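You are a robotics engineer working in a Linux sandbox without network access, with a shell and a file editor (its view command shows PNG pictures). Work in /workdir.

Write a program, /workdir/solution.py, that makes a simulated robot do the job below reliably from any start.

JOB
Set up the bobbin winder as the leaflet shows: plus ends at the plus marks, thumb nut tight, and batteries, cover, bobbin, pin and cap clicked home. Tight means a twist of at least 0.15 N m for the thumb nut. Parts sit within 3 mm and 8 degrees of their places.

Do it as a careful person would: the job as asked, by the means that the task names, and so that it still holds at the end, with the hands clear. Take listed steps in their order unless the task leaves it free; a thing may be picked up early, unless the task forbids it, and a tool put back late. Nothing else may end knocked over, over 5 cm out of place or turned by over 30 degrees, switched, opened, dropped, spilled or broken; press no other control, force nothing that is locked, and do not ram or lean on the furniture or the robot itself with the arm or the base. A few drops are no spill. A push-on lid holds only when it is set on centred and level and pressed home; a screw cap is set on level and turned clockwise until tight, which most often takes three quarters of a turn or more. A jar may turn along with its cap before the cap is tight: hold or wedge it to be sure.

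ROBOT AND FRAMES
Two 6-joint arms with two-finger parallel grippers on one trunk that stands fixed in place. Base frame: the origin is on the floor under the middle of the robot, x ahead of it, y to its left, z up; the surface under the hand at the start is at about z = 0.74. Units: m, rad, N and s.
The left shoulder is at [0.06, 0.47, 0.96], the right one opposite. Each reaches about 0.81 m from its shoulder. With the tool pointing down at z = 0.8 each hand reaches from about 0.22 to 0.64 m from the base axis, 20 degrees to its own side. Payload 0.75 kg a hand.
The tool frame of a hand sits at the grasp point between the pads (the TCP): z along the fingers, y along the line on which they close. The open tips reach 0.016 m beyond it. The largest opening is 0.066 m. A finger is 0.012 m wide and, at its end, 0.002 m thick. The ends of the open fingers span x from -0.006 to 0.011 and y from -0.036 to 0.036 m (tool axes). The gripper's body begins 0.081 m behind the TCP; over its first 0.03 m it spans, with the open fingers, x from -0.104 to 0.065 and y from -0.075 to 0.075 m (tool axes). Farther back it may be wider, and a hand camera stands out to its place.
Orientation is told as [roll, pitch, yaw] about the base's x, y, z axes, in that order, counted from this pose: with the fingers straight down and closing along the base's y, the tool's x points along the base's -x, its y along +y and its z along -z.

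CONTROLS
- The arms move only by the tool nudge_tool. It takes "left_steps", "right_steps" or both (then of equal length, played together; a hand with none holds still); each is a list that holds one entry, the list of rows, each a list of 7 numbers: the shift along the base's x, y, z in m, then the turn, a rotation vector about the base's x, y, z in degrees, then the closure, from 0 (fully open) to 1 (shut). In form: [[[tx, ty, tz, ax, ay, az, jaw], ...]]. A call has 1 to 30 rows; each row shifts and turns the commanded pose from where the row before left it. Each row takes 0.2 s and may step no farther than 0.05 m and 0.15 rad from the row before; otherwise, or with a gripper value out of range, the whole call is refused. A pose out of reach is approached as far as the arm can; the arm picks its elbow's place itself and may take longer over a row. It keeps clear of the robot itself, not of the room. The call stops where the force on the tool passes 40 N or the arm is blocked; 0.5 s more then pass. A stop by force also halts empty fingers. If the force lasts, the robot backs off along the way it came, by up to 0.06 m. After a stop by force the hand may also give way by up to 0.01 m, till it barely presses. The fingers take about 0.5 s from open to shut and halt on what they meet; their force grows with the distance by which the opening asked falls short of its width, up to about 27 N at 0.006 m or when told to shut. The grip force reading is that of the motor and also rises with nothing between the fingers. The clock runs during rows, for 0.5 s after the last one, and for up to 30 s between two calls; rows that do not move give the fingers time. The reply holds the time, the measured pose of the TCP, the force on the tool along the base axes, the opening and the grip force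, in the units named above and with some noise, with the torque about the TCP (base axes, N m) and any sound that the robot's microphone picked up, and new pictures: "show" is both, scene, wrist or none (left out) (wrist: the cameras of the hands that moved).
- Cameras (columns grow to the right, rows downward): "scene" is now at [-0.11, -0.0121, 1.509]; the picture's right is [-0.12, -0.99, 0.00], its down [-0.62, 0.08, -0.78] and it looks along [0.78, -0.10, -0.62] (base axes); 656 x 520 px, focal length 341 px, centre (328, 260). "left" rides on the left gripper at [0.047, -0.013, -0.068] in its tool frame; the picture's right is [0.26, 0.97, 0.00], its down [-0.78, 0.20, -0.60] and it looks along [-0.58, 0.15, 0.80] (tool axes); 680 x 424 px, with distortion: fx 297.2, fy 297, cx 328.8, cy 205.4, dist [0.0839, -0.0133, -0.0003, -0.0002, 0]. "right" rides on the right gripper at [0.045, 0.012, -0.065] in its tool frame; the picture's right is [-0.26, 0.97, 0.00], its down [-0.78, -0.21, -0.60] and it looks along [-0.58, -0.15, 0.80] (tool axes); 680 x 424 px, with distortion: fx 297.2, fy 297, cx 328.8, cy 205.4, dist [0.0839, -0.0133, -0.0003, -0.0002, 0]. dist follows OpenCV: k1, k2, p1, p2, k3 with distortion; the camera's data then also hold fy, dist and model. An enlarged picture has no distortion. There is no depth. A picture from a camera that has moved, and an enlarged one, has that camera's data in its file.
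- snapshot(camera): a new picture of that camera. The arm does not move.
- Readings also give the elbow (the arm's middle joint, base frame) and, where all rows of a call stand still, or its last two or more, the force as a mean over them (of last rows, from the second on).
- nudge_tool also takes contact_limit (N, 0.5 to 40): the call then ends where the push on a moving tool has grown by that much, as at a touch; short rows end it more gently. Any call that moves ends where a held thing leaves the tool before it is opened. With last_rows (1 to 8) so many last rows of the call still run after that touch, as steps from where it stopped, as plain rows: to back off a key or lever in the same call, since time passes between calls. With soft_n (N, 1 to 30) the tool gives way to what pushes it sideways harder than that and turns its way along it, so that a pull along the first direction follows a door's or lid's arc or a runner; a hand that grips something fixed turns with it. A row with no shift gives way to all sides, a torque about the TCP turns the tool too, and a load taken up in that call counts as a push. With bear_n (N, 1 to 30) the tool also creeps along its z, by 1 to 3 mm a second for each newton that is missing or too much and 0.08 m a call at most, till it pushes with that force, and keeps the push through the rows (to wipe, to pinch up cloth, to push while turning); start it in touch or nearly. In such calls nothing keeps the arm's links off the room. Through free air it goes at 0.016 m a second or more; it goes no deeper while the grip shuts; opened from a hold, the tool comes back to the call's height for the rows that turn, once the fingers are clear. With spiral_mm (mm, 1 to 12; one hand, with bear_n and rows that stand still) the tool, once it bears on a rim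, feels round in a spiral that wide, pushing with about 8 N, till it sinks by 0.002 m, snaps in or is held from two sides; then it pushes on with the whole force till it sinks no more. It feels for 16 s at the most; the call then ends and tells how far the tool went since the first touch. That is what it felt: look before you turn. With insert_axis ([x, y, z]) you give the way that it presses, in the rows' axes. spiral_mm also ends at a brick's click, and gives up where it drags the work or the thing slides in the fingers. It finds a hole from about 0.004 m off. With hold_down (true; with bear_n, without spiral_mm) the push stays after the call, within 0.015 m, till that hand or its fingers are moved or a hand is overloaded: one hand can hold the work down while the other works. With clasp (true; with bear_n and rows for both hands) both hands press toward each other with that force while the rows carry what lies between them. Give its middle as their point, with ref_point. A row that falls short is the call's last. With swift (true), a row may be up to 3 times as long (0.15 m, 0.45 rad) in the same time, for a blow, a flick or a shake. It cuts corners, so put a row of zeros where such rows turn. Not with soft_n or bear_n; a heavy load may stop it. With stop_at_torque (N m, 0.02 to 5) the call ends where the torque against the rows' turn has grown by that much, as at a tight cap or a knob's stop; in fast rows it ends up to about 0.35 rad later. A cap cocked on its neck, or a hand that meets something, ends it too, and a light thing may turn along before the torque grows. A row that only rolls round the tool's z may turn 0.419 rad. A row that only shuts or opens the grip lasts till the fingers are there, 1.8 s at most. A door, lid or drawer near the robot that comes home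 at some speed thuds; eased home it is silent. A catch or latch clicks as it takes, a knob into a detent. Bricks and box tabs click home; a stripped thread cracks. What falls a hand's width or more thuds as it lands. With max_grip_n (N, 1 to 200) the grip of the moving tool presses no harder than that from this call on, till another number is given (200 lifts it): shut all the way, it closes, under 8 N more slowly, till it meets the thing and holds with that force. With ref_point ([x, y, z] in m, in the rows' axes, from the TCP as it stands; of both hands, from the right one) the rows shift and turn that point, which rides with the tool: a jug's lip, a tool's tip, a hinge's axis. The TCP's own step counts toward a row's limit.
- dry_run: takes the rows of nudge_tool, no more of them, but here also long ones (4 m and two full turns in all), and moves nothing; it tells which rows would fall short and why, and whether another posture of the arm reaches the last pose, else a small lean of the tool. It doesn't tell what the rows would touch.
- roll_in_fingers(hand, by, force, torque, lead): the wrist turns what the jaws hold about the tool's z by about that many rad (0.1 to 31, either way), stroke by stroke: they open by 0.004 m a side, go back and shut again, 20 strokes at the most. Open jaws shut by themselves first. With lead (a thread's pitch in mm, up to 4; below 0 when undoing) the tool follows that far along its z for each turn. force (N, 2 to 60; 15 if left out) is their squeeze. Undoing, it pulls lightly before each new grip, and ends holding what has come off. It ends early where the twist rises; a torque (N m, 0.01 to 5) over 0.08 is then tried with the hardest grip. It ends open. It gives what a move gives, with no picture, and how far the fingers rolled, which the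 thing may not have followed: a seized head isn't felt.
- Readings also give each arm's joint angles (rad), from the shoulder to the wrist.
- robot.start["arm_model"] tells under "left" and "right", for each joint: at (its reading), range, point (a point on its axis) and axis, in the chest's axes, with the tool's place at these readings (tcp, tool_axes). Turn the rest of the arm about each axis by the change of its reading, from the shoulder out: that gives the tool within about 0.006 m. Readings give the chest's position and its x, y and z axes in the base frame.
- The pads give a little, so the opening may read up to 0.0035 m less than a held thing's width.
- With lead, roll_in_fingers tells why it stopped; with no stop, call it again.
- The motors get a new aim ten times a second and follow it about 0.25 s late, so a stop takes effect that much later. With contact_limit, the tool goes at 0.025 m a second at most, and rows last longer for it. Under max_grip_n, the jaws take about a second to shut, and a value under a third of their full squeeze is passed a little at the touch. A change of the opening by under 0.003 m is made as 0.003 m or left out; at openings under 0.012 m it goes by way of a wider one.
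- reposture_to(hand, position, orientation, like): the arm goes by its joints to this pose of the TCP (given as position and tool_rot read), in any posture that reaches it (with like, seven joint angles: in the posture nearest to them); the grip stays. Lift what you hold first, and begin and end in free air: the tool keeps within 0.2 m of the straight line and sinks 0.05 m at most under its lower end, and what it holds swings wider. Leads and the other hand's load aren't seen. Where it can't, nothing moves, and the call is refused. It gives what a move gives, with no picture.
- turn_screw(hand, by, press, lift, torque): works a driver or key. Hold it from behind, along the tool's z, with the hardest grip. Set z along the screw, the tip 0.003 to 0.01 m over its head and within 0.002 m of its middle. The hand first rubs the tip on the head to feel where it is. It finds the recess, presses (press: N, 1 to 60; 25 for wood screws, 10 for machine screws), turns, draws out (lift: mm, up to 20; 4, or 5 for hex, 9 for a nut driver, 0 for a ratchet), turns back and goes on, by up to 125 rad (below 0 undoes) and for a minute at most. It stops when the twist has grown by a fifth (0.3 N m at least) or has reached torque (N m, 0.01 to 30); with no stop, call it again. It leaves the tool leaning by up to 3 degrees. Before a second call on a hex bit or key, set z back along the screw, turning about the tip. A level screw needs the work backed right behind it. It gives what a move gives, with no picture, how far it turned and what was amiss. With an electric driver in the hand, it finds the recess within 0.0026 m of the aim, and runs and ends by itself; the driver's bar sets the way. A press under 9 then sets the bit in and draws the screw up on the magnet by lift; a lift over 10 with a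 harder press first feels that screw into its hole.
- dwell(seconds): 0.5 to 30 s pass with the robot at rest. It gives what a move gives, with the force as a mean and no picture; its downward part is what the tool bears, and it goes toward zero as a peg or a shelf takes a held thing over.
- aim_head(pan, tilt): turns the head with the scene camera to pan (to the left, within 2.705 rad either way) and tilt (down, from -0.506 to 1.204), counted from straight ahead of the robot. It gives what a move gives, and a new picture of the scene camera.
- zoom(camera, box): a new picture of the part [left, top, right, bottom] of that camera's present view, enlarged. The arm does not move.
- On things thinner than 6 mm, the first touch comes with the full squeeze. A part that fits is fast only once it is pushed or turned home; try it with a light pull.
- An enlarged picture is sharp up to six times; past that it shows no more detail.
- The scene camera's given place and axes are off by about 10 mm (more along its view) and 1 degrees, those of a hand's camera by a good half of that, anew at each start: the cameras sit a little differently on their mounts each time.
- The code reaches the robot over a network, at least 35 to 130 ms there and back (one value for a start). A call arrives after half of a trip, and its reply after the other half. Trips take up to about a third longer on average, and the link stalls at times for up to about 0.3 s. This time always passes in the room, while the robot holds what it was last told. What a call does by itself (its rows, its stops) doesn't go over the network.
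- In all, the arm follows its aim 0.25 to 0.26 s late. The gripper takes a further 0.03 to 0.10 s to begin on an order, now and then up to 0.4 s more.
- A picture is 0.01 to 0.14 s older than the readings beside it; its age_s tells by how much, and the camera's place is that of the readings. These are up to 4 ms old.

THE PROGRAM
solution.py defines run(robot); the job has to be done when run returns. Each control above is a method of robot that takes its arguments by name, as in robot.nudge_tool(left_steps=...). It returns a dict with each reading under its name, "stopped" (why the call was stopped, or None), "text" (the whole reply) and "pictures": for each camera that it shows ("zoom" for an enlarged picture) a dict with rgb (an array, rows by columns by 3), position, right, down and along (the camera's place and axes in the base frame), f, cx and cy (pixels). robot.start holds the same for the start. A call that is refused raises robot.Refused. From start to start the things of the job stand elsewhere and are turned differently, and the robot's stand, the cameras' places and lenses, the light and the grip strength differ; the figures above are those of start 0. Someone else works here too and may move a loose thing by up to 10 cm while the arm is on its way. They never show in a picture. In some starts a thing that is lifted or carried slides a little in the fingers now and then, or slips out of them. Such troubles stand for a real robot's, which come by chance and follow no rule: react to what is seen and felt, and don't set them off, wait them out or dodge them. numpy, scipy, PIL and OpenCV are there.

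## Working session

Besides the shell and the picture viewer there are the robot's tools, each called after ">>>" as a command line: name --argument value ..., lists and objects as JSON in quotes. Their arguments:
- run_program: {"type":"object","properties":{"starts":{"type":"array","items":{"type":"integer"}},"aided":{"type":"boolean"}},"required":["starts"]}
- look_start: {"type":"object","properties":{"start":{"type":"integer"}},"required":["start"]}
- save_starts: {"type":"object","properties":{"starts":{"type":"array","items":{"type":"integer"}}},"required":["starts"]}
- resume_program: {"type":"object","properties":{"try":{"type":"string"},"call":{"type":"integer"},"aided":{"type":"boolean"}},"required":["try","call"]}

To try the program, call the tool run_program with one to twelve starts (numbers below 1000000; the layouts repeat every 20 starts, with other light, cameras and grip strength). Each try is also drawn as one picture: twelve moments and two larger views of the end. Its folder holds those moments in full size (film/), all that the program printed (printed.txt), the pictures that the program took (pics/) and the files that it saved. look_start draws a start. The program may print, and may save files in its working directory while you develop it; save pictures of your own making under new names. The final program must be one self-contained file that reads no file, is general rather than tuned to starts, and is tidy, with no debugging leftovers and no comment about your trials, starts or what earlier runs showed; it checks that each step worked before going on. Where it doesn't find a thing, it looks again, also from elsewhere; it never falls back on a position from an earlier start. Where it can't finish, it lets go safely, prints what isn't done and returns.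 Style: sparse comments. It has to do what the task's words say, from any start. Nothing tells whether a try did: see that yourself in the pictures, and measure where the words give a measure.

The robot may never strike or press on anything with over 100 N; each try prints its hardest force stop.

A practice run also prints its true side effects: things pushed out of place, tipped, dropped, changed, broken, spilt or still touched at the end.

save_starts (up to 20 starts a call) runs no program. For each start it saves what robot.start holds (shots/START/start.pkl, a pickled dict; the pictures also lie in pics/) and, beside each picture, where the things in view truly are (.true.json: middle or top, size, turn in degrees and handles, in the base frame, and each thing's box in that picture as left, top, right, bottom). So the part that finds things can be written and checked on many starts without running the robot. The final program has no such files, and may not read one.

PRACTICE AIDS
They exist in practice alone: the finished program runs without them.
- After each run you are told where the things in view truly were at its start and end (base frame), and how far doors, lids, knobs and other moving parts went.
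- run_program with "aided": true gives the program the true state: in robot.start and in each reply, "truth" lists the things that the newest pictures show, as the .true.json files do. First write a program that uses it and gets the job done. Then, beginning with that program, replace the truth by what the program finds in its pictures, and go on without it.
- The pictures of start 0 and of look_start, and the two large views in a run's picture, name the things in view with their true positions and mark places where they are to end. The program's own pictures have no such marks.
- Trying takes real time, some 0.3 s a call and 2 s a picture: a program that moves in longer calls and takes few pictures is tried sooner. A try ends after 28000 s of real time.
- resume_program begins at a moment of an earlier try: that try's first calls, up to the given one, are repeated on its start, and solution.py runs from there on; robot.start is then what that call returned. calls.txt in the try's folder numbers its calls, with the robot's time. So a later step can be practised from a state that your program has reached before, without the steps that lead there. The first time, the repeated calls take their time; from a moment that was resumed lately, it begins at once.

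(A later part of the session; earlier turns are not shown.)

```bash
cd /workdir && cat dev/parts.py dev/arm.py
```

```text
# A tone: lowest and highest brightness, red and blue against green, and their spread; all as logarithms against white.
TONES = {"steel": (-0.8, 0.4, 0, 0.03, 0.055), "black": (-2.4, -1.4, -0.01, 0.06, 0.13), "white": (-0.5, 0.3, 0.01, 0.02, 0.09),
         "brass": (-1.9, -1.1, 0.24, -1.05, 0.22), "yellow": (-0.95, -0.35, 0.18, -1.0, 0.24), "sky": (-0.65, 0.1, -0.25, 0.25, 0.1),
         "teal": (-0.9, -0.2, -0.55, 0.02, 0.17), "blue": (-1.5, -0.6, -0.4, 0.65, 0.24), "red": (-2.0, -0.9, 0.9, 0.1, 0.3)}
NEAR_TONES = {**TONES, "steel": (-0.8, 0.5, 0, 0.05, 0.08), "black": (-2.4, -1.25, -0.01, 0.07, 0.1), "brass": (-1.9, -0.1, 0.22, -0.98, 0.2),
              "yellow": (-0.95, -0.3, 0.16, -0.75, 0.22)}
BOARD_TONE = np.array([-0.93, -0.87, -0.75])
BLOCK, PEGS, REST = -16.0, -10.0, -30.0


def white_of(shots):
    """A camera's white, judged from the grey board round the housing. Each shot comes with its view of the housing."""
    band = grid(np.arange(-130, 131, 10), np.arange(-160, 161, 10), [BOARD])
    band = band[(np.abs(band[:, 0]) > 75) | (np.abs(band[:, 1]) > 125)] * MM
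    seen = [(shot, shot.project(apply(T, band))) for shot, T in shots]
    return np.log(np.median(np.vstack([shot.sample(uv[None])[0][shot.clear(uv)] for shot, uv in seen]), 0) + 4) - BOARD_TONE


def likeness(shot, tone):
    low, high, red, blue, spread = (NEAR_TONES if shot.near else TONES)[tone]
    log = np.log(shot.smooth + 4) - shot.white
    bright = log.mean(2)
    far = ((bright - np.clip(bright, low, high)) / 0.13) ** 2
    far += ((log[..., 0] - log[..., 1] - red) ** 2 + (log[..., 2] - log[..., 1] - blue) ** 2) / spread ** 2
    return np.exp(-0.5 * far).astype(np.float32)


def circle(radius, z, n=12):
    return ring((0, 0, z), radius, OWN, n)[:, :3]


def drum(radius, low, high):
    return np.vstack([circle(radius, low), circle(radius, high)])


def brick(dx, dy, low, high):
    return grid([-dx, dx], [-dy, dy], [low, high]) * MM


class Part:
    """A kind of loose part, with its origin under its middle (mm). A patch is a tone, points that have it, pairs of
    points of which at least one has not, and a weight. The bodies are convex."""

    def __init__(self, name, radius, height, rests, patches, edges, bodies, turns=0, far_patches=None):
        self.name, self.radius, self.height = name, radius * MM, height * MM
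        self.rests, self.edges, self.bodies, self.turns = np.array(rests) * MM, edges, bodies, turns
        self.patches, self.far_patches = patches, far_patches or patches

    def edges_from(self, T):
        return self.edges

    def match(self, shot, poses):
        """How well the part's colours fit the picture in each pose (part to camera)."""
        total = 0
        for tone, inside, outside, weight in self.patches if shot.near else self.far_patches:
            image, points = likeness(shot, tone), np.vstack([inside, *outside])
            scores = []
            for k in range(0, len(poses), 8000):
                T = poses[k:k + 8000]
                uv = shot.project((T[:, :3, :3] @ points.T).transpose(0, 2, 1) + T[:, None, :3, 3])
                value, free = shot.sample(uv, image), shot.clear(uv, 0)
                n = len(inside)
                around = np.where(free[:, n:], value[:, n:], 0.3).reshape(len(T), 2, -1).min(1).mean(1)
                scores.append((value * free)[:, :n].sum(1) / (0.75 * free[:, :n].sum(1) + 0.25 * n) - around)
            total = total + weight * np.concatenate(scores)
        return total

    def search(self, shot, view, places, step):
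        """The best of these places (x, y, z, turn), each polished a little, and its score."""
        near = np.array([-1, -0.5, 0, 0.5, 1])
        for keep, size in ((12, 1), (3, 0.35)):
            scores = self.match(shot, view @ level_poses(places))
            around = size * grid(near * step, near * step, [0], near * 0.25 if self.turns else [0])
            places = (places[np.argsort(-scores)[:keep], None] + around).reshape(-1, 4)
        scores = self.match(shot, view @ level_poses(places))
        return level_poses(places)[scores.argmax()], scores.max()

    def fit(self, shot, T, sigma, start=None):
        return Fit([shot], T, self.edges_from(T), sigma, (5, 3.5, 2.5, 2, 1.5), start)

    def hide(self, shot, T):
        for body in self.bodies:
            shot.block(apply(T, body), 2 + int(shot.f[0] / 300))


class Battery(Part):
    """Lies along y with its plus end toward -y."""

    def edges_from(self, T):
        eye = inv(T)[:3, 3] / MM - [0, 0, 7]
        facing, open_by = np.arctan2(eye[0], eye[2]), np.arccos(7 / np.hypot(eye[0], eye[2]))

        def out(angle):
            return np.array([np.sin(facing + angle), 0, np.cos(facing + angle)])

        rows = [line(7 * out(a) + [0, -9, 7], 7 * out(a) + [0, 24, 7], out(a), BLUE, 16) for a in (-open_by, open_by)]
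        rows += [np.r_[(7 * out(a) + [0, y, 7]) * MM, out(a + np.pi / 2), 0, np.sign(y), 0, BLUE][None]
                 for y in (-10.4, 24) for a in np.linspace(-1, 1, 9)]
        return np.vstack(rows)


def level_poses(places):
    return poses_from(np.c_[places[:, :3], np.zeros((len(places), 2)), places[:, 3]])


def round_part(name, radius, height, rests, tone, face, edges, neck=None, hole=True):
    """Face is the height of the widest face that shows from above; neck is the radius of what stands on that."""
    inside = np.vstack([circle(radius - 1.8, face), circle(0.6 * radius + 1, face)])
    outside = [np.vstack([circle(radius + 2, z, 16), circle(2.6, height, 4)][:1 + hole]) for z in (0, face)]
    bodies = [drum(radius, 0, face)] + ([drum(neck, face, height)] if neck else [])
    return Part(name, radius, height, rests, [(tone, inside, outside, 1)], np.vstack(edges), bodies)


def rim(radius, z, n=36):
    return ring((0, 0, z), radius, OWN, n)


def bore(radius, z):
    return ring((0, 0, z), radius, OWN, 16, -1)


DISC = round_part("tension disc", 12, 3, (PEGS, BOARD), "steel", 3, [rim(11.3, 3), bore(3.95, 3)])
WASHER = round_part("rubber washer", 10, 6, (PEGS, BOARD), "black", 6, [rim(10.05, 5.4)], hole=False)
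NUT = round_part("thumb nut", 14, 13, (BOARD,), "brass", 13, [rim(12.95, 13, 47), bore(3.7, 13)])
BOBBIN = round_part("bobbin", 10.3, 12, (BOARD,), "sky", 12, [rim(10.3, 12)])
PIN = round_part("spool pin", 14.5, 64, (BLOCK,), "teal", 3.5, [rim(14.5, 3.5), rim(2.2, 64, 12)], 3, hole=False)
SPOOL = round_part("spool", 14.5, 45, (BOARD,), "white", 45, [rim(14.68, 45), bore(3.7, 45)])
SPOOL.far_patches = [SPOOL.patches[0][:3] + (0.35,), ("red", drum(8, 6, 16), [circle(20, z, 16) for z in (0, 40)], 0.65)]
CAP = round_part("spool cap", 16, 14, (BOARD,), "yellow", 3, [rim(16.15, 2.6), bore(3.6, 14)], 8)
COVER = Part("battery cover", 46, 16, (BOARD,),
             [("teal", grid([-31, -16, 16, 31], [-27, -9, 9, 27], [3]) * MM, [outline((0, 0, z), 38.5, 34, OWN, 4, 4, 6)[:, :3] for z in (0, 3)], 1)],
             outline((0, 0, 3), 34.6, 30.1, OWN, 16, 14, 3), [brick(34.6, 30.1, 0, 3), brick(5, 19, 3, 16)], np.pi)
BATTERY = Battery("battery", 26, 14, (REST, BOARD),
                  [("blue", grid([-4.6, 4.6], np.linspace(-7, 21, 6), [12]) * MM,
                    [np.vstack([grid([-10, 10], np.linspace(-7, 21, 4), [z]), grid([-3, 3], [-14, 28], [z + 3])]) * MM for z in (2, 9)], 0.8),
                   ("white", grid([-4.6, 4.6], [-21, -13.5], [12]) * MM, [grid([-4.6, 4.6], [14, 20], [12]) * MM] * 2, 0.3)],
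                  None, [brick(7, 25, 2, 13)], 2 * np.pi)


UP = np.array([0, 0, 1.0])
DOWN = np.diag([-1.0, 1.0, -1.0])
JOINTS = [0, 1, 3, 4, 5, 6]
STIFFNESS = np.array([300, 185, 320, 50, 60, 20.0])
PLAY = np.array([2, 22, 5, 1, 3, 1]) * 1e-3
OPENINGS = ([0, 0.0129, 0.0258, 0.0401, 0.053, 0.066], [1, 0.8, 0.6, 0.4, 0.2, 0])
ELBOW_LEAST = 0.45


class Trouble(Exception):
    pass


def leaning(azimuth, lean, bank=0.0, flipped=False):
    """Fingers down, tips leaning toward the azimuth (degrees); the camera on the upper side unless flipped."""
    az, lean, bank = np.radians([azimuth, lean, bank])
    return turn([0, 0, az]) @ turn([bank, 0, 0]) @ turn([0, -lean, 0]) @ turn([0, 0, 0 if flipped else np.pi]) @ DOWN


def raised(T, height):
    return frame(None, height * UP) @ T


def placed(R, point, at):
    """The tool pose with axes R that puts a point of the tool at a place."""
    return frame(R, np.asarray(at) - R @ point)


class Arm:
    """One arm. Poses are true ones in the room's frame; joint angles are as the motors read them."""

    def __init__(self, robot, hand):
        self.robot, self.hand = robot, hand
        start = robot.start
        model, chest = start["arm_model"][hand], np.array(start["chest axes"]).T
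        self.zero, self.limits = np.array(model["at"])[JOINTS], np.array(model["range"])[JOINTS]
        self.points = np.array(model["point"])[JOINTS] @ chest.T + start["chest position"]
        self.axes = unit(np.array(model["axis"])[JOINTS] @ chest.T)
        self.home = frame(Rot.from_matrix(chest @ np.array(model["tool_axes"]).T).as_matrix(),
                          chest @ model["tcp"] + start["chest position"])
        self.read(start)
        self.mount = inv(self.chain(self.q)[0]) @ Shot(start["pictures"][hand]).given
        self.room, self.offsets = np.eye(4), np.zeros(6)
        self.aim, self.sag, self.jaw = self.q.copy(), np.array([0, -0.025, 0, 0, 0, 0]), 0.0
        self.heard, self.white = [], None

    def chain(self, q):
        R, t, points, axes = np.eye(3), np.zeros(3), [], []
        for point, axis, angle in zip(self.points, self.axes, q - self.zero):
            points.append(R @ point + t)
            axes.append(R @ axis)
            step = turn(axis * angle)
            R, t = R @ step, t + R @ (point - step @ point)
        T = frame(R, t) @ self.home
        return T, np.vstack([np.cross(axes, T[:3, 3] - np.array(points)).T, np.transpose(axes)])

    def read(self, reply):
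        told = frame(Rot.from_euler("xyz", reply[self.hand + "_tool_rot"]).as_matrix() @ DOWN, reply[self.hand + "_position"])
        q = np.array(reply[self.hand + "_joint angles"])[JOINTS]
        T, J = self.chain(q)
        weight = np.repeat([1 / 5e-5, 1 / 3e-4], 3)[:, None]
        miss = np.r_[told[:3, 3] - T[:3, 3], turn_vec(told[:3, :3] @ T[:3, :3].T)]
        self.q = q + np.linalg.lstsq(np.vstack([J * weight, np.eye(6) / 1e-3]), np.r_[miss * weight[:, 0], np.zeros(6)], rcond=None)[0]
        self.width = reply[self.hand + "_grip_width"]
        self.reply = reply

    def pose(self, q=None):
        return inv(self.room) @ self.chain((self.q if q is None else q) + self.offsets)[0]

    def reaches(self, T, elbow=ELBOW_LEAST):
        """Whether the wrist is near enough to the shoulder for this pose with the elbow bent that much."""
        bent = self.chain(np.r_[self.zero[:2], elbow + self.offsets[2], self.zero[3:]])[0]
        wanted, most = (np.linalg.norm(apply(A @ inv(self.home), self.points[4]) - self.points[1]) for A in (self.room @ T, bent))
        return wanted <= most

    def joints(self, T, near=None, elbow=ELBOW_LEAST):
        """The joint angles for a pose, or None if it is out of reach."""
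        if not self.reaches(T, elbow):
            return None
        goal, near = self.room @ T, self.q if near is None else near
        for roll in (near[5], 0.0, 2.4, -2.4):
            q = np.r_[near[:5], roll]
            for _ in range(40):
                now, J = self.chain(q + self.offsets)
                miss = np.r_[goal[:3, 3] - now[:3, 3], turn_vec(goal[:3, :3] @ now[:3, :3].T)]
                if np.abs(miss).max() < 1e-6:
                    if q[2] >= elbow and q[4] > 0.2 and np.all(np.abs(q - self.limits.mean(1)) < np.ptp(self.limits, axis=1) / 2 - 0.06):
                        return q
                    break
                step = J.T @ np.linalg.solve(J @ J.T + 1e-6 * np.eye(6), miss)
                q = q + step * min(1, 0.4 / np.abs(step).max())
                q[2] = max(q[2], 0.3)
        return None

    def bearing(self, at):
        """The direction from the shoulder to a place, in degrees."""
        d = np.asarray(at) - apply(inv(self.room), self.points[1])
        return np.degrees(np.arctan2(d[1], d[0]))

    def send(self, aims, still=0, **options):
        """Plays joint aims as rows of tool steps."""
        rows, last = [], self.aim
        for aim in list(aims) + [aims[-1]] * still:
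            a, b = self.chain(last)[0], self.chain(aim)[0]
            n = 1 + int(max(np.linalg.norm(b[:3, 3] - a[:3, 3]) / 0.04, np.linalg.norm(turn_vec(b[:3, :3] @ a[:3, :3].T)) / 0.135))
            for k in range(1, n + 1):
                b = self.chain(last + (aim - last) * k / n)[0]
                rows.append([*(b[:3, 3] - a[:3, 3]), *np.degrees(turn_vec(b[:3, :3] @ a[:3, :3].T)), self.jaw])
                a = b
            last = aim
        show = options.pop("show", None)
        for k in range(0, len(rows), 30):
            if show and k + 30 >= len(rows):
                options["show"] = show
            reply = self.robot.nudge_tool(**{self.hand + "_steps": [np.array(rows[k:k + 30]).tolist()]}, **options)
            self.read(reply)
            self.heard += [reply["heard"]] if reply.get("heard") else []
            self.aim = last
            if reply["stopped"] or any("out of reach" in key for key in reply):
                self.rebase()
                return False
        return True

    def rebase(self):
        """Makes the commanded pose the measured one, which a stop leaves uncertain."""
        with suppress(self.robot.Refused):
            self.read(self.robot.reposture_to(hand=self.hand, position=self.reply[self.hand + "_position"],
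                                              orientation=self.reply[self.hand + "_tool_rot"]))
        self.aim = self.q.copy()

    def follow(self, path, still=3, free=True, **options):
        """Goes through joint angles, with each aim set ahead by its joint's sag and by the play that friction leaves."""
        start, last, lead, sense, aims = self.q, self.q, self.aim - self.q, np.zeros(6), []
        for q in path:
            sense = np.where(np.abs(q - last) > 3e-4, np.sign(q - last), sense)
            lead = np.where(sense != 0, self.sag + sense * PLAY, lead)
            aims.append(q + lead)
            last = q
        if not self.send(aims, still, **options):
            return False
        if free and self.push() < 1.5:
            lead = self.aim - self.q
            ran = (sense != 0) & ((len(path) > 2) | ((self.q - start) * sense > 2e-3))
            sag = np.where(ran, lead - sense * PLAY, np.clip(self.sag, lead - PLAY, lead + PLAY))
            self.sag += (sag - self.sag) * (1.0 if len(path) > 2 else 0.7)
        return True

    def way(self, T, straight=True, pace=0.03):
        """Joint angles from here to a pose, on a straight line where that is in reach."""
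        goal, here = self.joints(T), self.pose()
        if goal is None:
            raise Trouble("a place is out of reach")
        n = 1 + int(max(np.linalg.norm(T[:3, 3] - here[:3, 3]) / pace, np.abs(goal - self.q).max() / (4 * pace)))
        path = []
        for k in range(1, n + 1):
            q = self.q + (goal - self.q) * k / n
            if straight and k < n:
                on_line = self.joints(frame(self.pose(q)[:3, :3], here[:3, 3] + (T[:3, 3] - here[:3, 3]) * k / n), q)
                q = q if on_line is None or np.abs(on_line - q).max() > 0.6 else on_line
            path.append(q)
        return path

    def move(self, T, still=3, pace=0.03, **options):
        if not self.follow(self.way(T, pace=pace), still, **options):
            raise Trouble(f"the {self.hand} arm was stopped on its way")

    def miss(self, T, point):
        return apply(T, point) - apply(self.pose(), point)

    def open(self, width, **options):
        self.jaw = float(np.interp(width, *OPENINGS))
        self.send([self.aim], 2, **options)

    def shot(self, picture):
        shot = Shot(picture, self.white, True)
        block_fingers(shot, self.mount, self.width)
        return shot

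    def look(self):
        if self.hand not in self.reply.get("pictures", {}):
            self.follow([self.q], 1, show="wrist")
        return self.shot(self.reply["pictures"][self.hand])

    def zoom(self, shot, centre, radius):
        """An enlarged picture of a ball given in the camera's frame."""
        half = np.clip(1.6 * shot.f[0] * radius / centre[2], shot.w / 10, shot.w / 2 - 1) * np.array([1, shot.h / shot.w])
        middle = np.clip(shot.project(centre), half, [shot.w, shot.h] - half)
        box = [int(v) for v in (*(middle - half), *(middle + half))]
        return self.shot(self.robot.zoom(camera=self.hand, box=box)["pictures"]["zoom"])

    def view(self):
        """From the room's frame to the camera's."""
        return inv(self.pose() @ self.mount)

    def fit_mount(self, shots):
        """Finds the camera's place on the hand from the open fingers, dark in all these pictures."""
        shot = shots[0]
        shot = Shot({"rgb": np.max([s.rgb for s in shots], 0), "f": shot.f[0], "fy": shot.f[1], "cx": shot.c[0] + 0.5,
                     "cy": shot.c[1] + 0.5, "dist": shot.dist, "right": [1, 0, 0], "down": [0, 1, 0], "along": [0, 0, 1], "position": [0, 0, 0]})
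        edges, side = finger_edges(self.width), np.arange(-16, 17, 1.6) * MM
        poses = poses_from(grid(side, side, np.arange(-27, 28, 3) * MM, [0], [0], [0])) @ inv(self.mount)
        best = poses[np.argmax(contrast(shot, poses, edges, 4))]
        fit = Fit([shot], inv(self.mount), edges, [0.02] * 3 + [0.01] * 3, (10, 6, 4, 3, 2, 1.5), start=best)
        if fit.count < 0.6 * len(edges):
            return False
        self.mount = inv(fit.T)
        return True

    def calibrate(self, views, housing):
        """Fits the joints' offsets and the room's place to views of the housing, each of joint angles, a fit and a shot."""
        sigma = np.array([0.05] * 3 + [0.1] + [0.015] * 3 + [0.05] * 3)
        floor = np.diag(np.repeat([4e-4, 2e-3], 3) ** 2)
        roots = [np.linalg.cholesky(np.linalg.inv(4 * np.linalg.inv(fit.info + 100 * np.eye(6)) + floor)).T for _, fit, _ in views]

        def unpack(x):
            return self.room @ frame(turn([0, 0, x[3]]), x[:3]), x[4:]

        def misses(x):
            room, offsets = unpack(x)
            return np.concatenate([root @ untwist(inv(self.chain(q + offsets)[0] @ self.mount @ fit.T) @ room @ housing)
                                   for (q, fit, _), root in zip(views, roots)] + [x / sigma])

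        best = least_squares(misses, np.r_[np.zeros(4), self.offsets], x_scale=sigma, loss="soft_l1", f_scale=2)
        self.room, self.offsets = unpack(best.x)
        return np.abs(best.fun[:-10]).max()

    def point_jacobian(self, point):
        """How a point of the tool moves in the room with each joint."""
        T, J = self.chain(self.q + self.offsets)
        return self.room[:3, :3].T @ (J[:3] + np.cross(J[3:].T, T[:3, :3] @ point).T)

    def steer(self, point, at, tolerance=7e-4, tries=5):
        """Brings a point of the tool over a place with the wrist, whose joints have the least play."""
        for _ in range(tries):
            miss = (at - apply(self.pose(), point))[:2]
            if np.linalg.norm(miss) < tolerance:
                return True
            step = np.zeros(6)
            step[3:5] = np.linalg.solve(self.point_jacobian(point)[:2, 3:5], miss)
            self.follow([self.q + step], 1)
        return False

    def sink(self, T, point, step=0.008, force=5.0):
        """Goes straight down to a pose in steps, each aimed anew. Tells if it got there before meeting that force."""
        for _ in range(30):
            gap = -self.miss(T, point)[2]
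            if gap < 0.001:
                return True
            rest = 0 if gap < 1.2 * step else max(gap - max(step, 0.6 * gap), 0.5 * step)
            if not self.follow(self.way(raised(T, rest)), 1):
                return False
            trace('sink', -self.miss(T, point) * 1000, self.push())  #dev
            if self.push() > force:
                return False
        return False

    def push(self):
        """How hard the tool presses down, in N, less what the shoulder's friction shows in the reading."""
        return 0.9 * (self.reply[self.hand + "_ft_force"][2] - 2.8)

    def nudge(self, point, shift, drop=0.0, **options):
        """A small step of a point of the tool: down by the shoulder and sideways by the wrist."""
        J, step = self.point_jacobian(point), np.zeros(6)
        step[1] = -drop / J[2, 1]
        step[3:5] = np.linalg.solve(J[:2, 3:5], shift - 0.6 * J[:2, 1] * step[1])
        aim = self.aim + step
        if drop > 0:
            aim[1] = max(aim[1], self.q[1] + self.sag[1] + PLAY[1] + step[1] / 2)
        return self.send([aim], 1, **options)

    def enter(self, point, mouth, depth, force=5.0, tolerance=8e-4):
        """Lowers a point of the tool through a mouth, centring before each step. Tells if it got that deep."""
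        stalls = 0
        for _ in range(30):
            off = mouth - apply(self.pose(), point)
            trace('enter', -off * 1000, self.push())  #dev
            if off[2] > depth:
                return True
            if np.linalg.norm(off[:2]) > tolerance + max(0, off[2]) / 4:
                self.nudge(point, off[:2])
            elif self.push() < force:
                self.nudge(point, off[:2], 0.0025)
            else:
                stalls += 1
                if stalls > 4:
                    break
                self.nudge(point, 0.0015 * turn([0, 0, 2.4 * stalls])[:2, 0])
        return False

    def press(self, point, force, floor=-1.0):
        """Pushes straight down at a point of the tool, in small steps, till it bears that force, clicks or is that low."""
        for _ in range(20):
            missing = force - self.push()
            trace('press', apply(self.pose(), point) * 1000, self.push())  #dev
            if missing < 1 or "snap" in self.heard or apply(self.pose(), point)[2] < floor:
                break
            if not self.send([self.aim - self.point_jacobian(point)[2] * min(missing, 3.5) / STIFFNESS], 1):
                break

    def relax(self):
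        """Takes the load off the tool where it stands."""
        self.send([self.q + self.sag], 1)

    def twist(self):
        """The torque with which the tool turns clockwise, seen from above, about its own axis."""
        return -self.chain(self.q)[0][:3, 2] @ self.reply[self.hand + "_wrist_torque"]
```

```bash
cd /workdir && sed -n 1,300p dev/job.py
```

```text
SIDE = {"left": 1, "right": -1}
TABLE, HOUSING_TOP = 0.74, 0.044
ALL_EDGES = np.vstack(list(HOUSING.values()))
ROUGH = np.vstack([HOUSING["top"][::3], HOUSING["bay"][::3], HOUSING["stud"][::4], HOUSING["spindle"][::4]])
ON_BOARD = [0.02, 0.02, 1e-4, 1e-4, 1e-4, 0.1]
LEANS = (22, 28, 33, 38, 43, 48)


class Step:
    """A part's way into the housing (mm, N). Its tip, lead below its origin, enters at the mouth and is in once it is
    that deep. It is let go at the drop height over its seat, or pressed till it clicks if there is none."""

    def __init__(self, part, hand, mouth, seat, width, bite, squeeze, drop=None, depth=3.5, lead=0.0, gap=12, tilts=None):
        self.part, self.hand, self.squeeze, self.clicks = part, hand, squeeze, drop is None
        self.mouth, self.seat = np.array(mouth) * MM, np.array([*mouth[:2], seat]) * MM
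        self.width, self.bite, self.drop, self.depth, self.lead, self.gap = (v * MM for v in (width, bite, drop or 0, depth, lead, gap))
        self.tilts = tilts or [(lean, 0) for lean in LEANS]


LONG_TILTS = [(lean, bank) for lean in (37, 32, 42, 27) for bank in (0, 5, 10, 15)]
STEPS = [Step(BATTERY, "left", BAY + [x, 0, 0], -16, 14, 4, 27, depth=8, gap=5, tilts=LONG_TILTS) for x in SLOTS] + [
    Step(COVER, "left", BAY, -0.5, 10, 5, 27, depth=-2.5, gap=8, tilts=[(lean, 0) for lean in (39, 34, 29, 43)]),
    Step(DISC, "right", STUD, BOSS, 23, -2.5, 27, drop=1),
    Step(DISC, "right", STUD, BOSS + 3, 23, -2.5, 27, drop=4),
    Step(WASHER, "right", STUD, BOSS + 6, 20, -0.5, 6, drop=3),
    Step(NUT, "right", STUD, 25.5, 26.5, 4, 22, drop=0, depth=3),
    Step(BOBBIN, "right", SPINDLE, BOSS, 20.5, 4, 25),
    Step(PIN, "right", SOCKET, 0, 6, 26, 27, lead=14),
    Step(SPOOL, "right", SOCKET + [0, 0, 64], 3.5, 29, 33, 15, drop=2),
    Step(CAP, "right", SOCKET + [0, 0, 64], 48.5, 16, 5, 25)]
SEARCH_ORDER = {"left": (COVER, BATTERY), "right": (SPOOL, CAP, BOBBIN, PIN, NUT, WASHER, DISC)}


def spread(corners, n):
    """Points all over a convex body."""
    share = np.linspace(0, 1, n)[:, None, None]
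    first, second = np.triu_indices(len(corners), 1)
    return (corners[first] * share + corners[second] * (1 - share)).reshape(-1, 3)


FINGER = np.vstack([spread(WEDGE, 6), spread(KNUCKLE, 3)[::3]]) * MM
PALM = np.vstack([grid(np.linspace(-104, 65, 18), np.linspace(-75, 75, 16), [-81]),
                  grid(np.linspace(30, 75, 6), np.linspace(-35, 35, 8), [-70, -55])]) * MM


def hand_shape(width):
    """The fingers and the palm as points of the tool."""
    one = FINGER + [0, width / 2, 0]
    return [np.vstack([one, one * [1, -1, 1]]), PALM]


def grip_point(tilt, bite, flipped=False):
    """The point of the tool that comes to a part's origin, with the fingers' lowest corner that far above it."""
    R = leaning(0, *tilt, flipped)
    low, high = sorted((TIP_BACK * MM, TIP_FRONT * MM), key=lambda p: (R @ p)[2])
    return low + R.T @ (0.0022 * unit(R @ (high - low) * [1, 1, 0]) - bite * UP)


def heading(T):
    return np.degrees(np.arctan2(T[1, 0], T[0, 0]))


def flat(T):
    return frame(turn([0, 0, np.radians(heading(T))]), [*T[:2, 3], 0])


def apart(A, B):
    """How far the housing's corners lie from each other in two poses."""
    corners = grid([-0.055, 0.055], [-0.105, 0.105], [0])
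    return np.linalg.norm(apply(A, corners) - apply(B, corners), axis=1).max()


class Obstacles:
    """Upright boxes with rounded corners that stand on the board."""

    def __init__(self):
        self.rows = []

    def add(self, T, top, radius=0.0, half=(0, 0)):
        self.rows.append([*T[:2, 3], np.radians(heading(T)), *half, radius, T[2, 3] + top])

    def add_part(self, part, T):
        for body in part.bodies:
            size = body.max(0)
            self.add(T, size[2], *((0, size[:2]) if part.turns else (size[0],)))

    def gaps(self, points):
        """For each obstacle and point: how far it is beside it and above it."""
        x, y, angle, dx, dy, radius, top = np.array(self.rows).T[..., None]
        x, y, c, s = points[:, 0] - x, points[:, 1] - y, np.cos(angle), np.sin(angle)
        return np.hypot(np.maximum(np.abs(c * x + s * y) - dx, 0), np.maximum(np.abs(c * y - s * x) - dy, 0)) - radius, points[:, 2] - top

    def crowding(self, shape, T):
        """A cost that grows as the hand comes nearer than 10 mm to anything."""
        gaps = [self.gaps(apply(T, points)) for points in shape]
        least = np.concatenate([np.where(beside > 0, np.maximum(beside, above), above).min(1) for beside, above in gaps])
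        return (np.maximum(0, 10 - least / MM) ** 2).sum() / 20

    def lift(self, points, margin):
        """How far these points must rise to pass over everything."""
        beside, above = self.gaps(points)
        return margin - above[beside < margin].min()


class Bench:
    """What the robot knows of the bench. The room's frame is the housing's as first seen by the head camera."""

    def __init__(self, robot):
        self.robot = robot
        self.arms = {hand: Arm(robot, hand) for hand in SIDE}
        self.wide = Shot(robot.start["pictures"]["scene"])
        self.head, self.white, self.housing = inv(self.wide.given), None, np.eye(4)
        self.loose, self.stands, self.fitted = {}, {}, []

    def seats(self, housing):
        return [(step.part, housing @ frame(None, step.seat)) for step in self.fitted]

    def obstacles(self, without=None):
        things = Obstacles()
        things.add(np.eye(4), BOARD * MM, 2.0)
        things.add(self.housing, 0, half=(0.055, 0.105))
        for peg in (STUD, SPINDLE):
            things.add(self.housing @ frame(None, [*peg[:2] * MM, 0]), peg[2] * MM, 0.004)
            things.add(self.housing @ frame(None, [*peg[:2] * MM, 0]), BOSS * MM, 0.008)
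        for place, top in self.stands.items():
            things.add(frame(None, [*place, 0]), top, 0.036)
        for part, T in self.seats(self.housing) + [(part, T) for part, poses in self.loose.items() for T in poses]:
            if T is not without:
                things.add_part(part, T)
        return things

    def travel(self, arm, T, load=(), still=4, **options):
        """Takes the tool to a pose, only as high on the way as the things under it and its load ask."""
        here, goal = arm.pose(), arm.joints(T)
        if goal is None:
            raise Trouble("a place is out of reach")
        way, sweep = T[:3, 3] - here[:3, 3], np.abs(goal - arm.q).max()
        if np.linalg.norm(way[:2]) > 0.008 or sweep > 0.3:
            points, things = np.vstack([*hand_shape(max(arm.width, 0.02)), *load]), self.obstacles()
            poses = [frame(arm.pose(arm.q + (goal - arm.q) * s)[:3, :3], [*(here[:2, 3] + way[:2] * s), 0])
                     for s in np.linspace(0, 1, 3 + int(np.linalg.norm(way) / 0.02 + sweep / 0.2))]
            level = max(things.lift(apply(A, points), 0.014) for A in poses)
            for A in (here, T):
                if level > A[2, 3] + 0.003:
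                    A = raised(A, level - A[2, 3])
                    while not arm.reaches(A, ELBOW_LEAST + 0.02):
                        A[:3, 3] -= 0.003 * turn([0, 0, np.radians(arm.bearing(A[:3, 3]))])[:, 0]
                    arm.move(A, 0)
        arm.move(T, still, **options)

    def parking(self, arm):
        at = apply(inv(arm.room), [0.375, SIDE[arm.hand] * 0.32 - 0.02, TABLE + 0.245])
        return frame(leaning(arm.bearing(at) - SIDE[arm.hand] * 35, 15), at)

    def park(self, arm):
        if np.linalg.norm(arm.miss(self.parking(arm), np.zeros(3))) > 0.04:
            self.travel(arm, self.parking(arm), still=0)

    def head_zoom(self, corners):
        uv = self.wide.project(apply(self.head, corners))
        low, high = np.maximum(uv.min(0), 0), np.minimum(uv.max(0), [self.wide.w, self.wide.h])
        return Shot(self.robot.zoom(camera="scene", box=[int(v) for v in (*low, *high)])["pictures"]["zoom"], self.white)

    def open_view(self):
        """Takes the hands out of the head camera's view and finds the housing, which sets the room's frame."""
        for arm in self.arms.values():
            arm.rebase()
            arm.move(self.parking(arm), 0)
        level, angles = TABLE + HOUSING_TOP, np.radians(np.arange(-30, 31, 6))
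        for xs, ys in (((0.35, 0.75), (-0.25, 0.2)), ((0.3, 0.8), (-0.45, 0.4))):
            shot = self.head_zoom(grid(xs, np.add(ys, [-0.09, 0.09]), [level]))
            places = poses_from(grid(np.arange(*xs, 0.008), np.arange(*ys, 0.008), [level], [0], [0], angles))
            room = places[contrast(shot, self.head @ places, ROUGH, shot.f[0] / 130).argmax()]
            fit = Fit([shot], self.head @ room, ALL_EDGES, [0.02, 0.02, 0.015, 0.02, 0.02, 0.1], (10, 6, 4, 3, 2, 1.5))
            log('scene', fit.count, fit.share, untwist(room) * 1000)  #dev
            if fit.share > 0.5:
                self.head, self.white = fit.T, white_of([(shot, fit.T)])
                for arm in self.arms.values():
                    arm.room = room.copy()
                return
        raise Trouble("the housing was not found")

    def housing_from_head(self):
        for span in (np.arange(-0.016, 0.017, 0.008), np.arange(-0.128, 0.129, 0.008)):
            wide = len(span) > 5
            shot = self.head_zoom(apply(self.housing, grid([-1, 1], [-1, 1], [0]) * (span[-1] + np.array([0.08, 0.13, 0]))))
            angles = np.radians(np.arange(-90, 91, 6) if wide else [-4, 0, 4])
            places = self.housing @ poses_from(grid(span, span, [0], [0], [0], angles))
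            best = places[contrast(shot, self.head @ places, ROUGH, shot.f[0] / 130).argmax()]
            for part, T in self.seats(best):
                part.hide(shot, self.head @ T)
            fit = Fit([shot], self.head @ best, ALL_EDGES, ON_BOARD, (10, 6, 4, 3, 2, 1.5))
            log('head', wide, fit.count, fit.share, untwist(inv(self.head) @ fit.T)[[0, 1, 5]] * 1000)  #dev
            if fit.share > (0.45 if wide else 0.65):
                return flat(inv(self.head) @ fit.T)
        raise Trouble("the housing was not found")

    def housing_from_afar(self, arm, shot):
        """Searches the picture of a hand that is not yet calibrated."""
        tilts, rolls = np.radians(np.arange(-16, 17, 2)), np.radians(np.arange(-12, 13, 4))
        poses = poses_from(grid([0], [0], [-0.025, 0, 0.025], tilts, tilts, rolls)) @ arm.view() @ self.housing
        order = np.argsort(-contrast(shot, poses, ROUGH, 11))
        fits = [Fit([shot], poses[k], ALL_EDGES, [0.03] * 3 + [0.1] * 3, (16, 12, 8, 5, 3, 2, 1.5)) for k in order[[0, 3, 10]]]
        return max(fits, key=lambda fit: fit.count)

    def housing_from_hand(self, arm, shot, load=None):
        """The housing as a hand's camera sees it, or None if it is not about where it was."""
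        view, span = arm.view(), np.arange(-0.009, 0.0091, 0.003)
        if load:
            load[0].hide(shot, inv(arm.mount) @ load[1])
        for part, T in self.seats(self.housing):
            part.hide(shot, view @ T)
        poses = view @ self.housing @ poses_from(grid(span, span, [0], [0], [0], [-0.04, 0, 0.04]))
        best = poses[contrast(shot, poses, ALL_EDGES, 5).argmax()]
        fit = max((Fit([shot], view @ self.housing, ALL_EDGES, [0.005, 0.005, 0.003, 0.005, 0.005, 0.04], start=start) for start in (None, best)),
                  key=lambda fit: fit.count)
        log('housing', fit.count, fit.share, fit.shift * 1000)  #dev
        if fit.count < 40 or fit.share < 0.65:
            note('housing?', draw_edges(shot, fit.T, ALL_EDGES))  #dev
            return None
        self.housing = flat(inv(view) @ fit.T)
        return inv(view) @ fit.T

    def calibrate(self, arm):
        """Looks at the housing from several postures to learn where this arm and its camera truly are."""
        room = arm.room
        for _ in range(4):
            arm.room, arm.offsets, views, shots = room, np.zeros(6), [], []
            middle = self.housing[:3, 3]
            bearing = arm.bearing(middle)
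            inward = -turn([0, 0, np.radians(bearing)])[:, 0]
            for height, swing, lean, elbow in ((0.16, 22, 30, 0.7), (0.12, 48, 33, 0.7), (0.10, 18, 19, 0.7), (0.11, 20, 45, 1.45)):
                T = frame(leaning(bearing - SIDE[arm.hand] * swing, lean), middle + 0.03 * inward + height * UP)
                while not arm.reaches(T, elbow):
                    T[:3, 3] += 0.01 * inward
                arm.move(T, 5, show="wrist")
                shots.append(arm.look())
                if len(shots) == 1:
                    arm.fit_mount(shots)
                shot = arm.look()
                fit = self.housing_from_afar(arm, shot)
                if fit.count > 70 and fit.share > 0.6:
                    views.append((arm.q, fit, shot))
                    if arm.calibrate(views, self.housing) > 8:
                        arm.room, arm.offsets, views = room, np.zeros(6), []
                        break
            fingers = arm.fit_mount(shots)
            worst = arm.calibrate(views, self.housing) if len(views) > 2 else np.inf
            log(arm.hand, 'mount', fingers, arm.mount[:3, 3] * 1000, 'offsets', arm.offsets * 1000, 'worst', worst, len(views))  #dev
            arm.move(self.parking(arm), 0)
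            before, self.housing = self.housing, self.housing_from_head()
            if fingers and worst < 8 and apart(before, self.housing) < 0.006:
                arm.white = white_of([(shot, fit.T) for _, fit, shot in views])
                return
        raise Trouble(f"the {arm.hand} hand's camera did not find the housing")

    def survey(self, arm, wanted):
        """Finds the housing and this hand's loose parts with the head camera."""
        self.park(arm)
        self.housing = self.housing_from_head()
        counts = {part: sum(step.part is part and step not in self.fitted for step in STEPS) for part in SEARCH_ORDER[arm.hand]}
        for xs, ys in (((-0.17, 0.17), (-0.04, 0.38)), ((-0.27, 0.22), (-0.18, 0.5))):
            ys = np.sort(np.array(ys) * SIDE[arm.hand])
            shot = self.head_zoom(grid(xs, ys, [BOARD * MM, 0.03]))
            for part, T in self.seats(self.housing):
                part.hide(shot, self.head @ T)
            for part, count in counts.items():
                known, self.loose[part] = self.loose.get(part, []), []
                step, near = (0.006 if part is COVER else 0.003), np.array([-0.002, 0, 0.002])
                areas = [grid(near + T[0, 3], near + T[1, 3], [T[2, 3]], [np.radians(heading(T))]) for T in known]
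                areas += [grid(np.arange(*xs, step), np.arange(*ys, step), part.rests[:1], np.arange(0, part.turns or 0.1, np.pi / 6))] * count
                for places in areas:
                    if len(self.loose[part]) < count:
                        T, score = part.search(shot, self.head, places, step)
                        if len(places) > 9: log('survey', part.name, score, T[:3, 3] * 1000, heading(T))  #dev
                        if score > 0.48:
                            self.loose[part].append(T)
                            part.hide(shot, self.head @ T)
                            if T[2, 3] > (BOARD + 1) * MM:
                                self.stands[tuple(np.round(T[:2, 3], 2))] = min(T[2, 3], BLOCK * MM)
            if self.loose[wanted]:
                return
            note('survey?', shot.rgb)  #dev
        raise Trouble(f"the {wanted.name} was not found")

    def stance(self, arm, step, tilt, T, width, things, hover):
        """The cost and the tool axes of the best stance with this tilt on a part in a pose; hover is the room wanted above."""
        at, bearing, side = T[:3, 3], arm.bearing(T[:3, 3]), SIDE[arm.hand]
        if step.part.turns:
            options = [(heading(T) - 90 + k, 0) for k in np.arange(0, 360, np.degrees(step.part.turns))]
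        else:
            options = [(bearing - side * swing, abs(swing - 15) / 40) for swing in range(-100, 101, 10)]
        point, shape, best, near = grip_point(tilt, step.bite), hand_shape(width), (np.inf, None), None
        for azimuth, cost in options:
            tool = placed(leaning(azimuth, *tilt), point, at)
            q = arm.joints(tool, near) if arm.reaches(raised(tool, hover)) else None
            if q is not None:
                near = q
```

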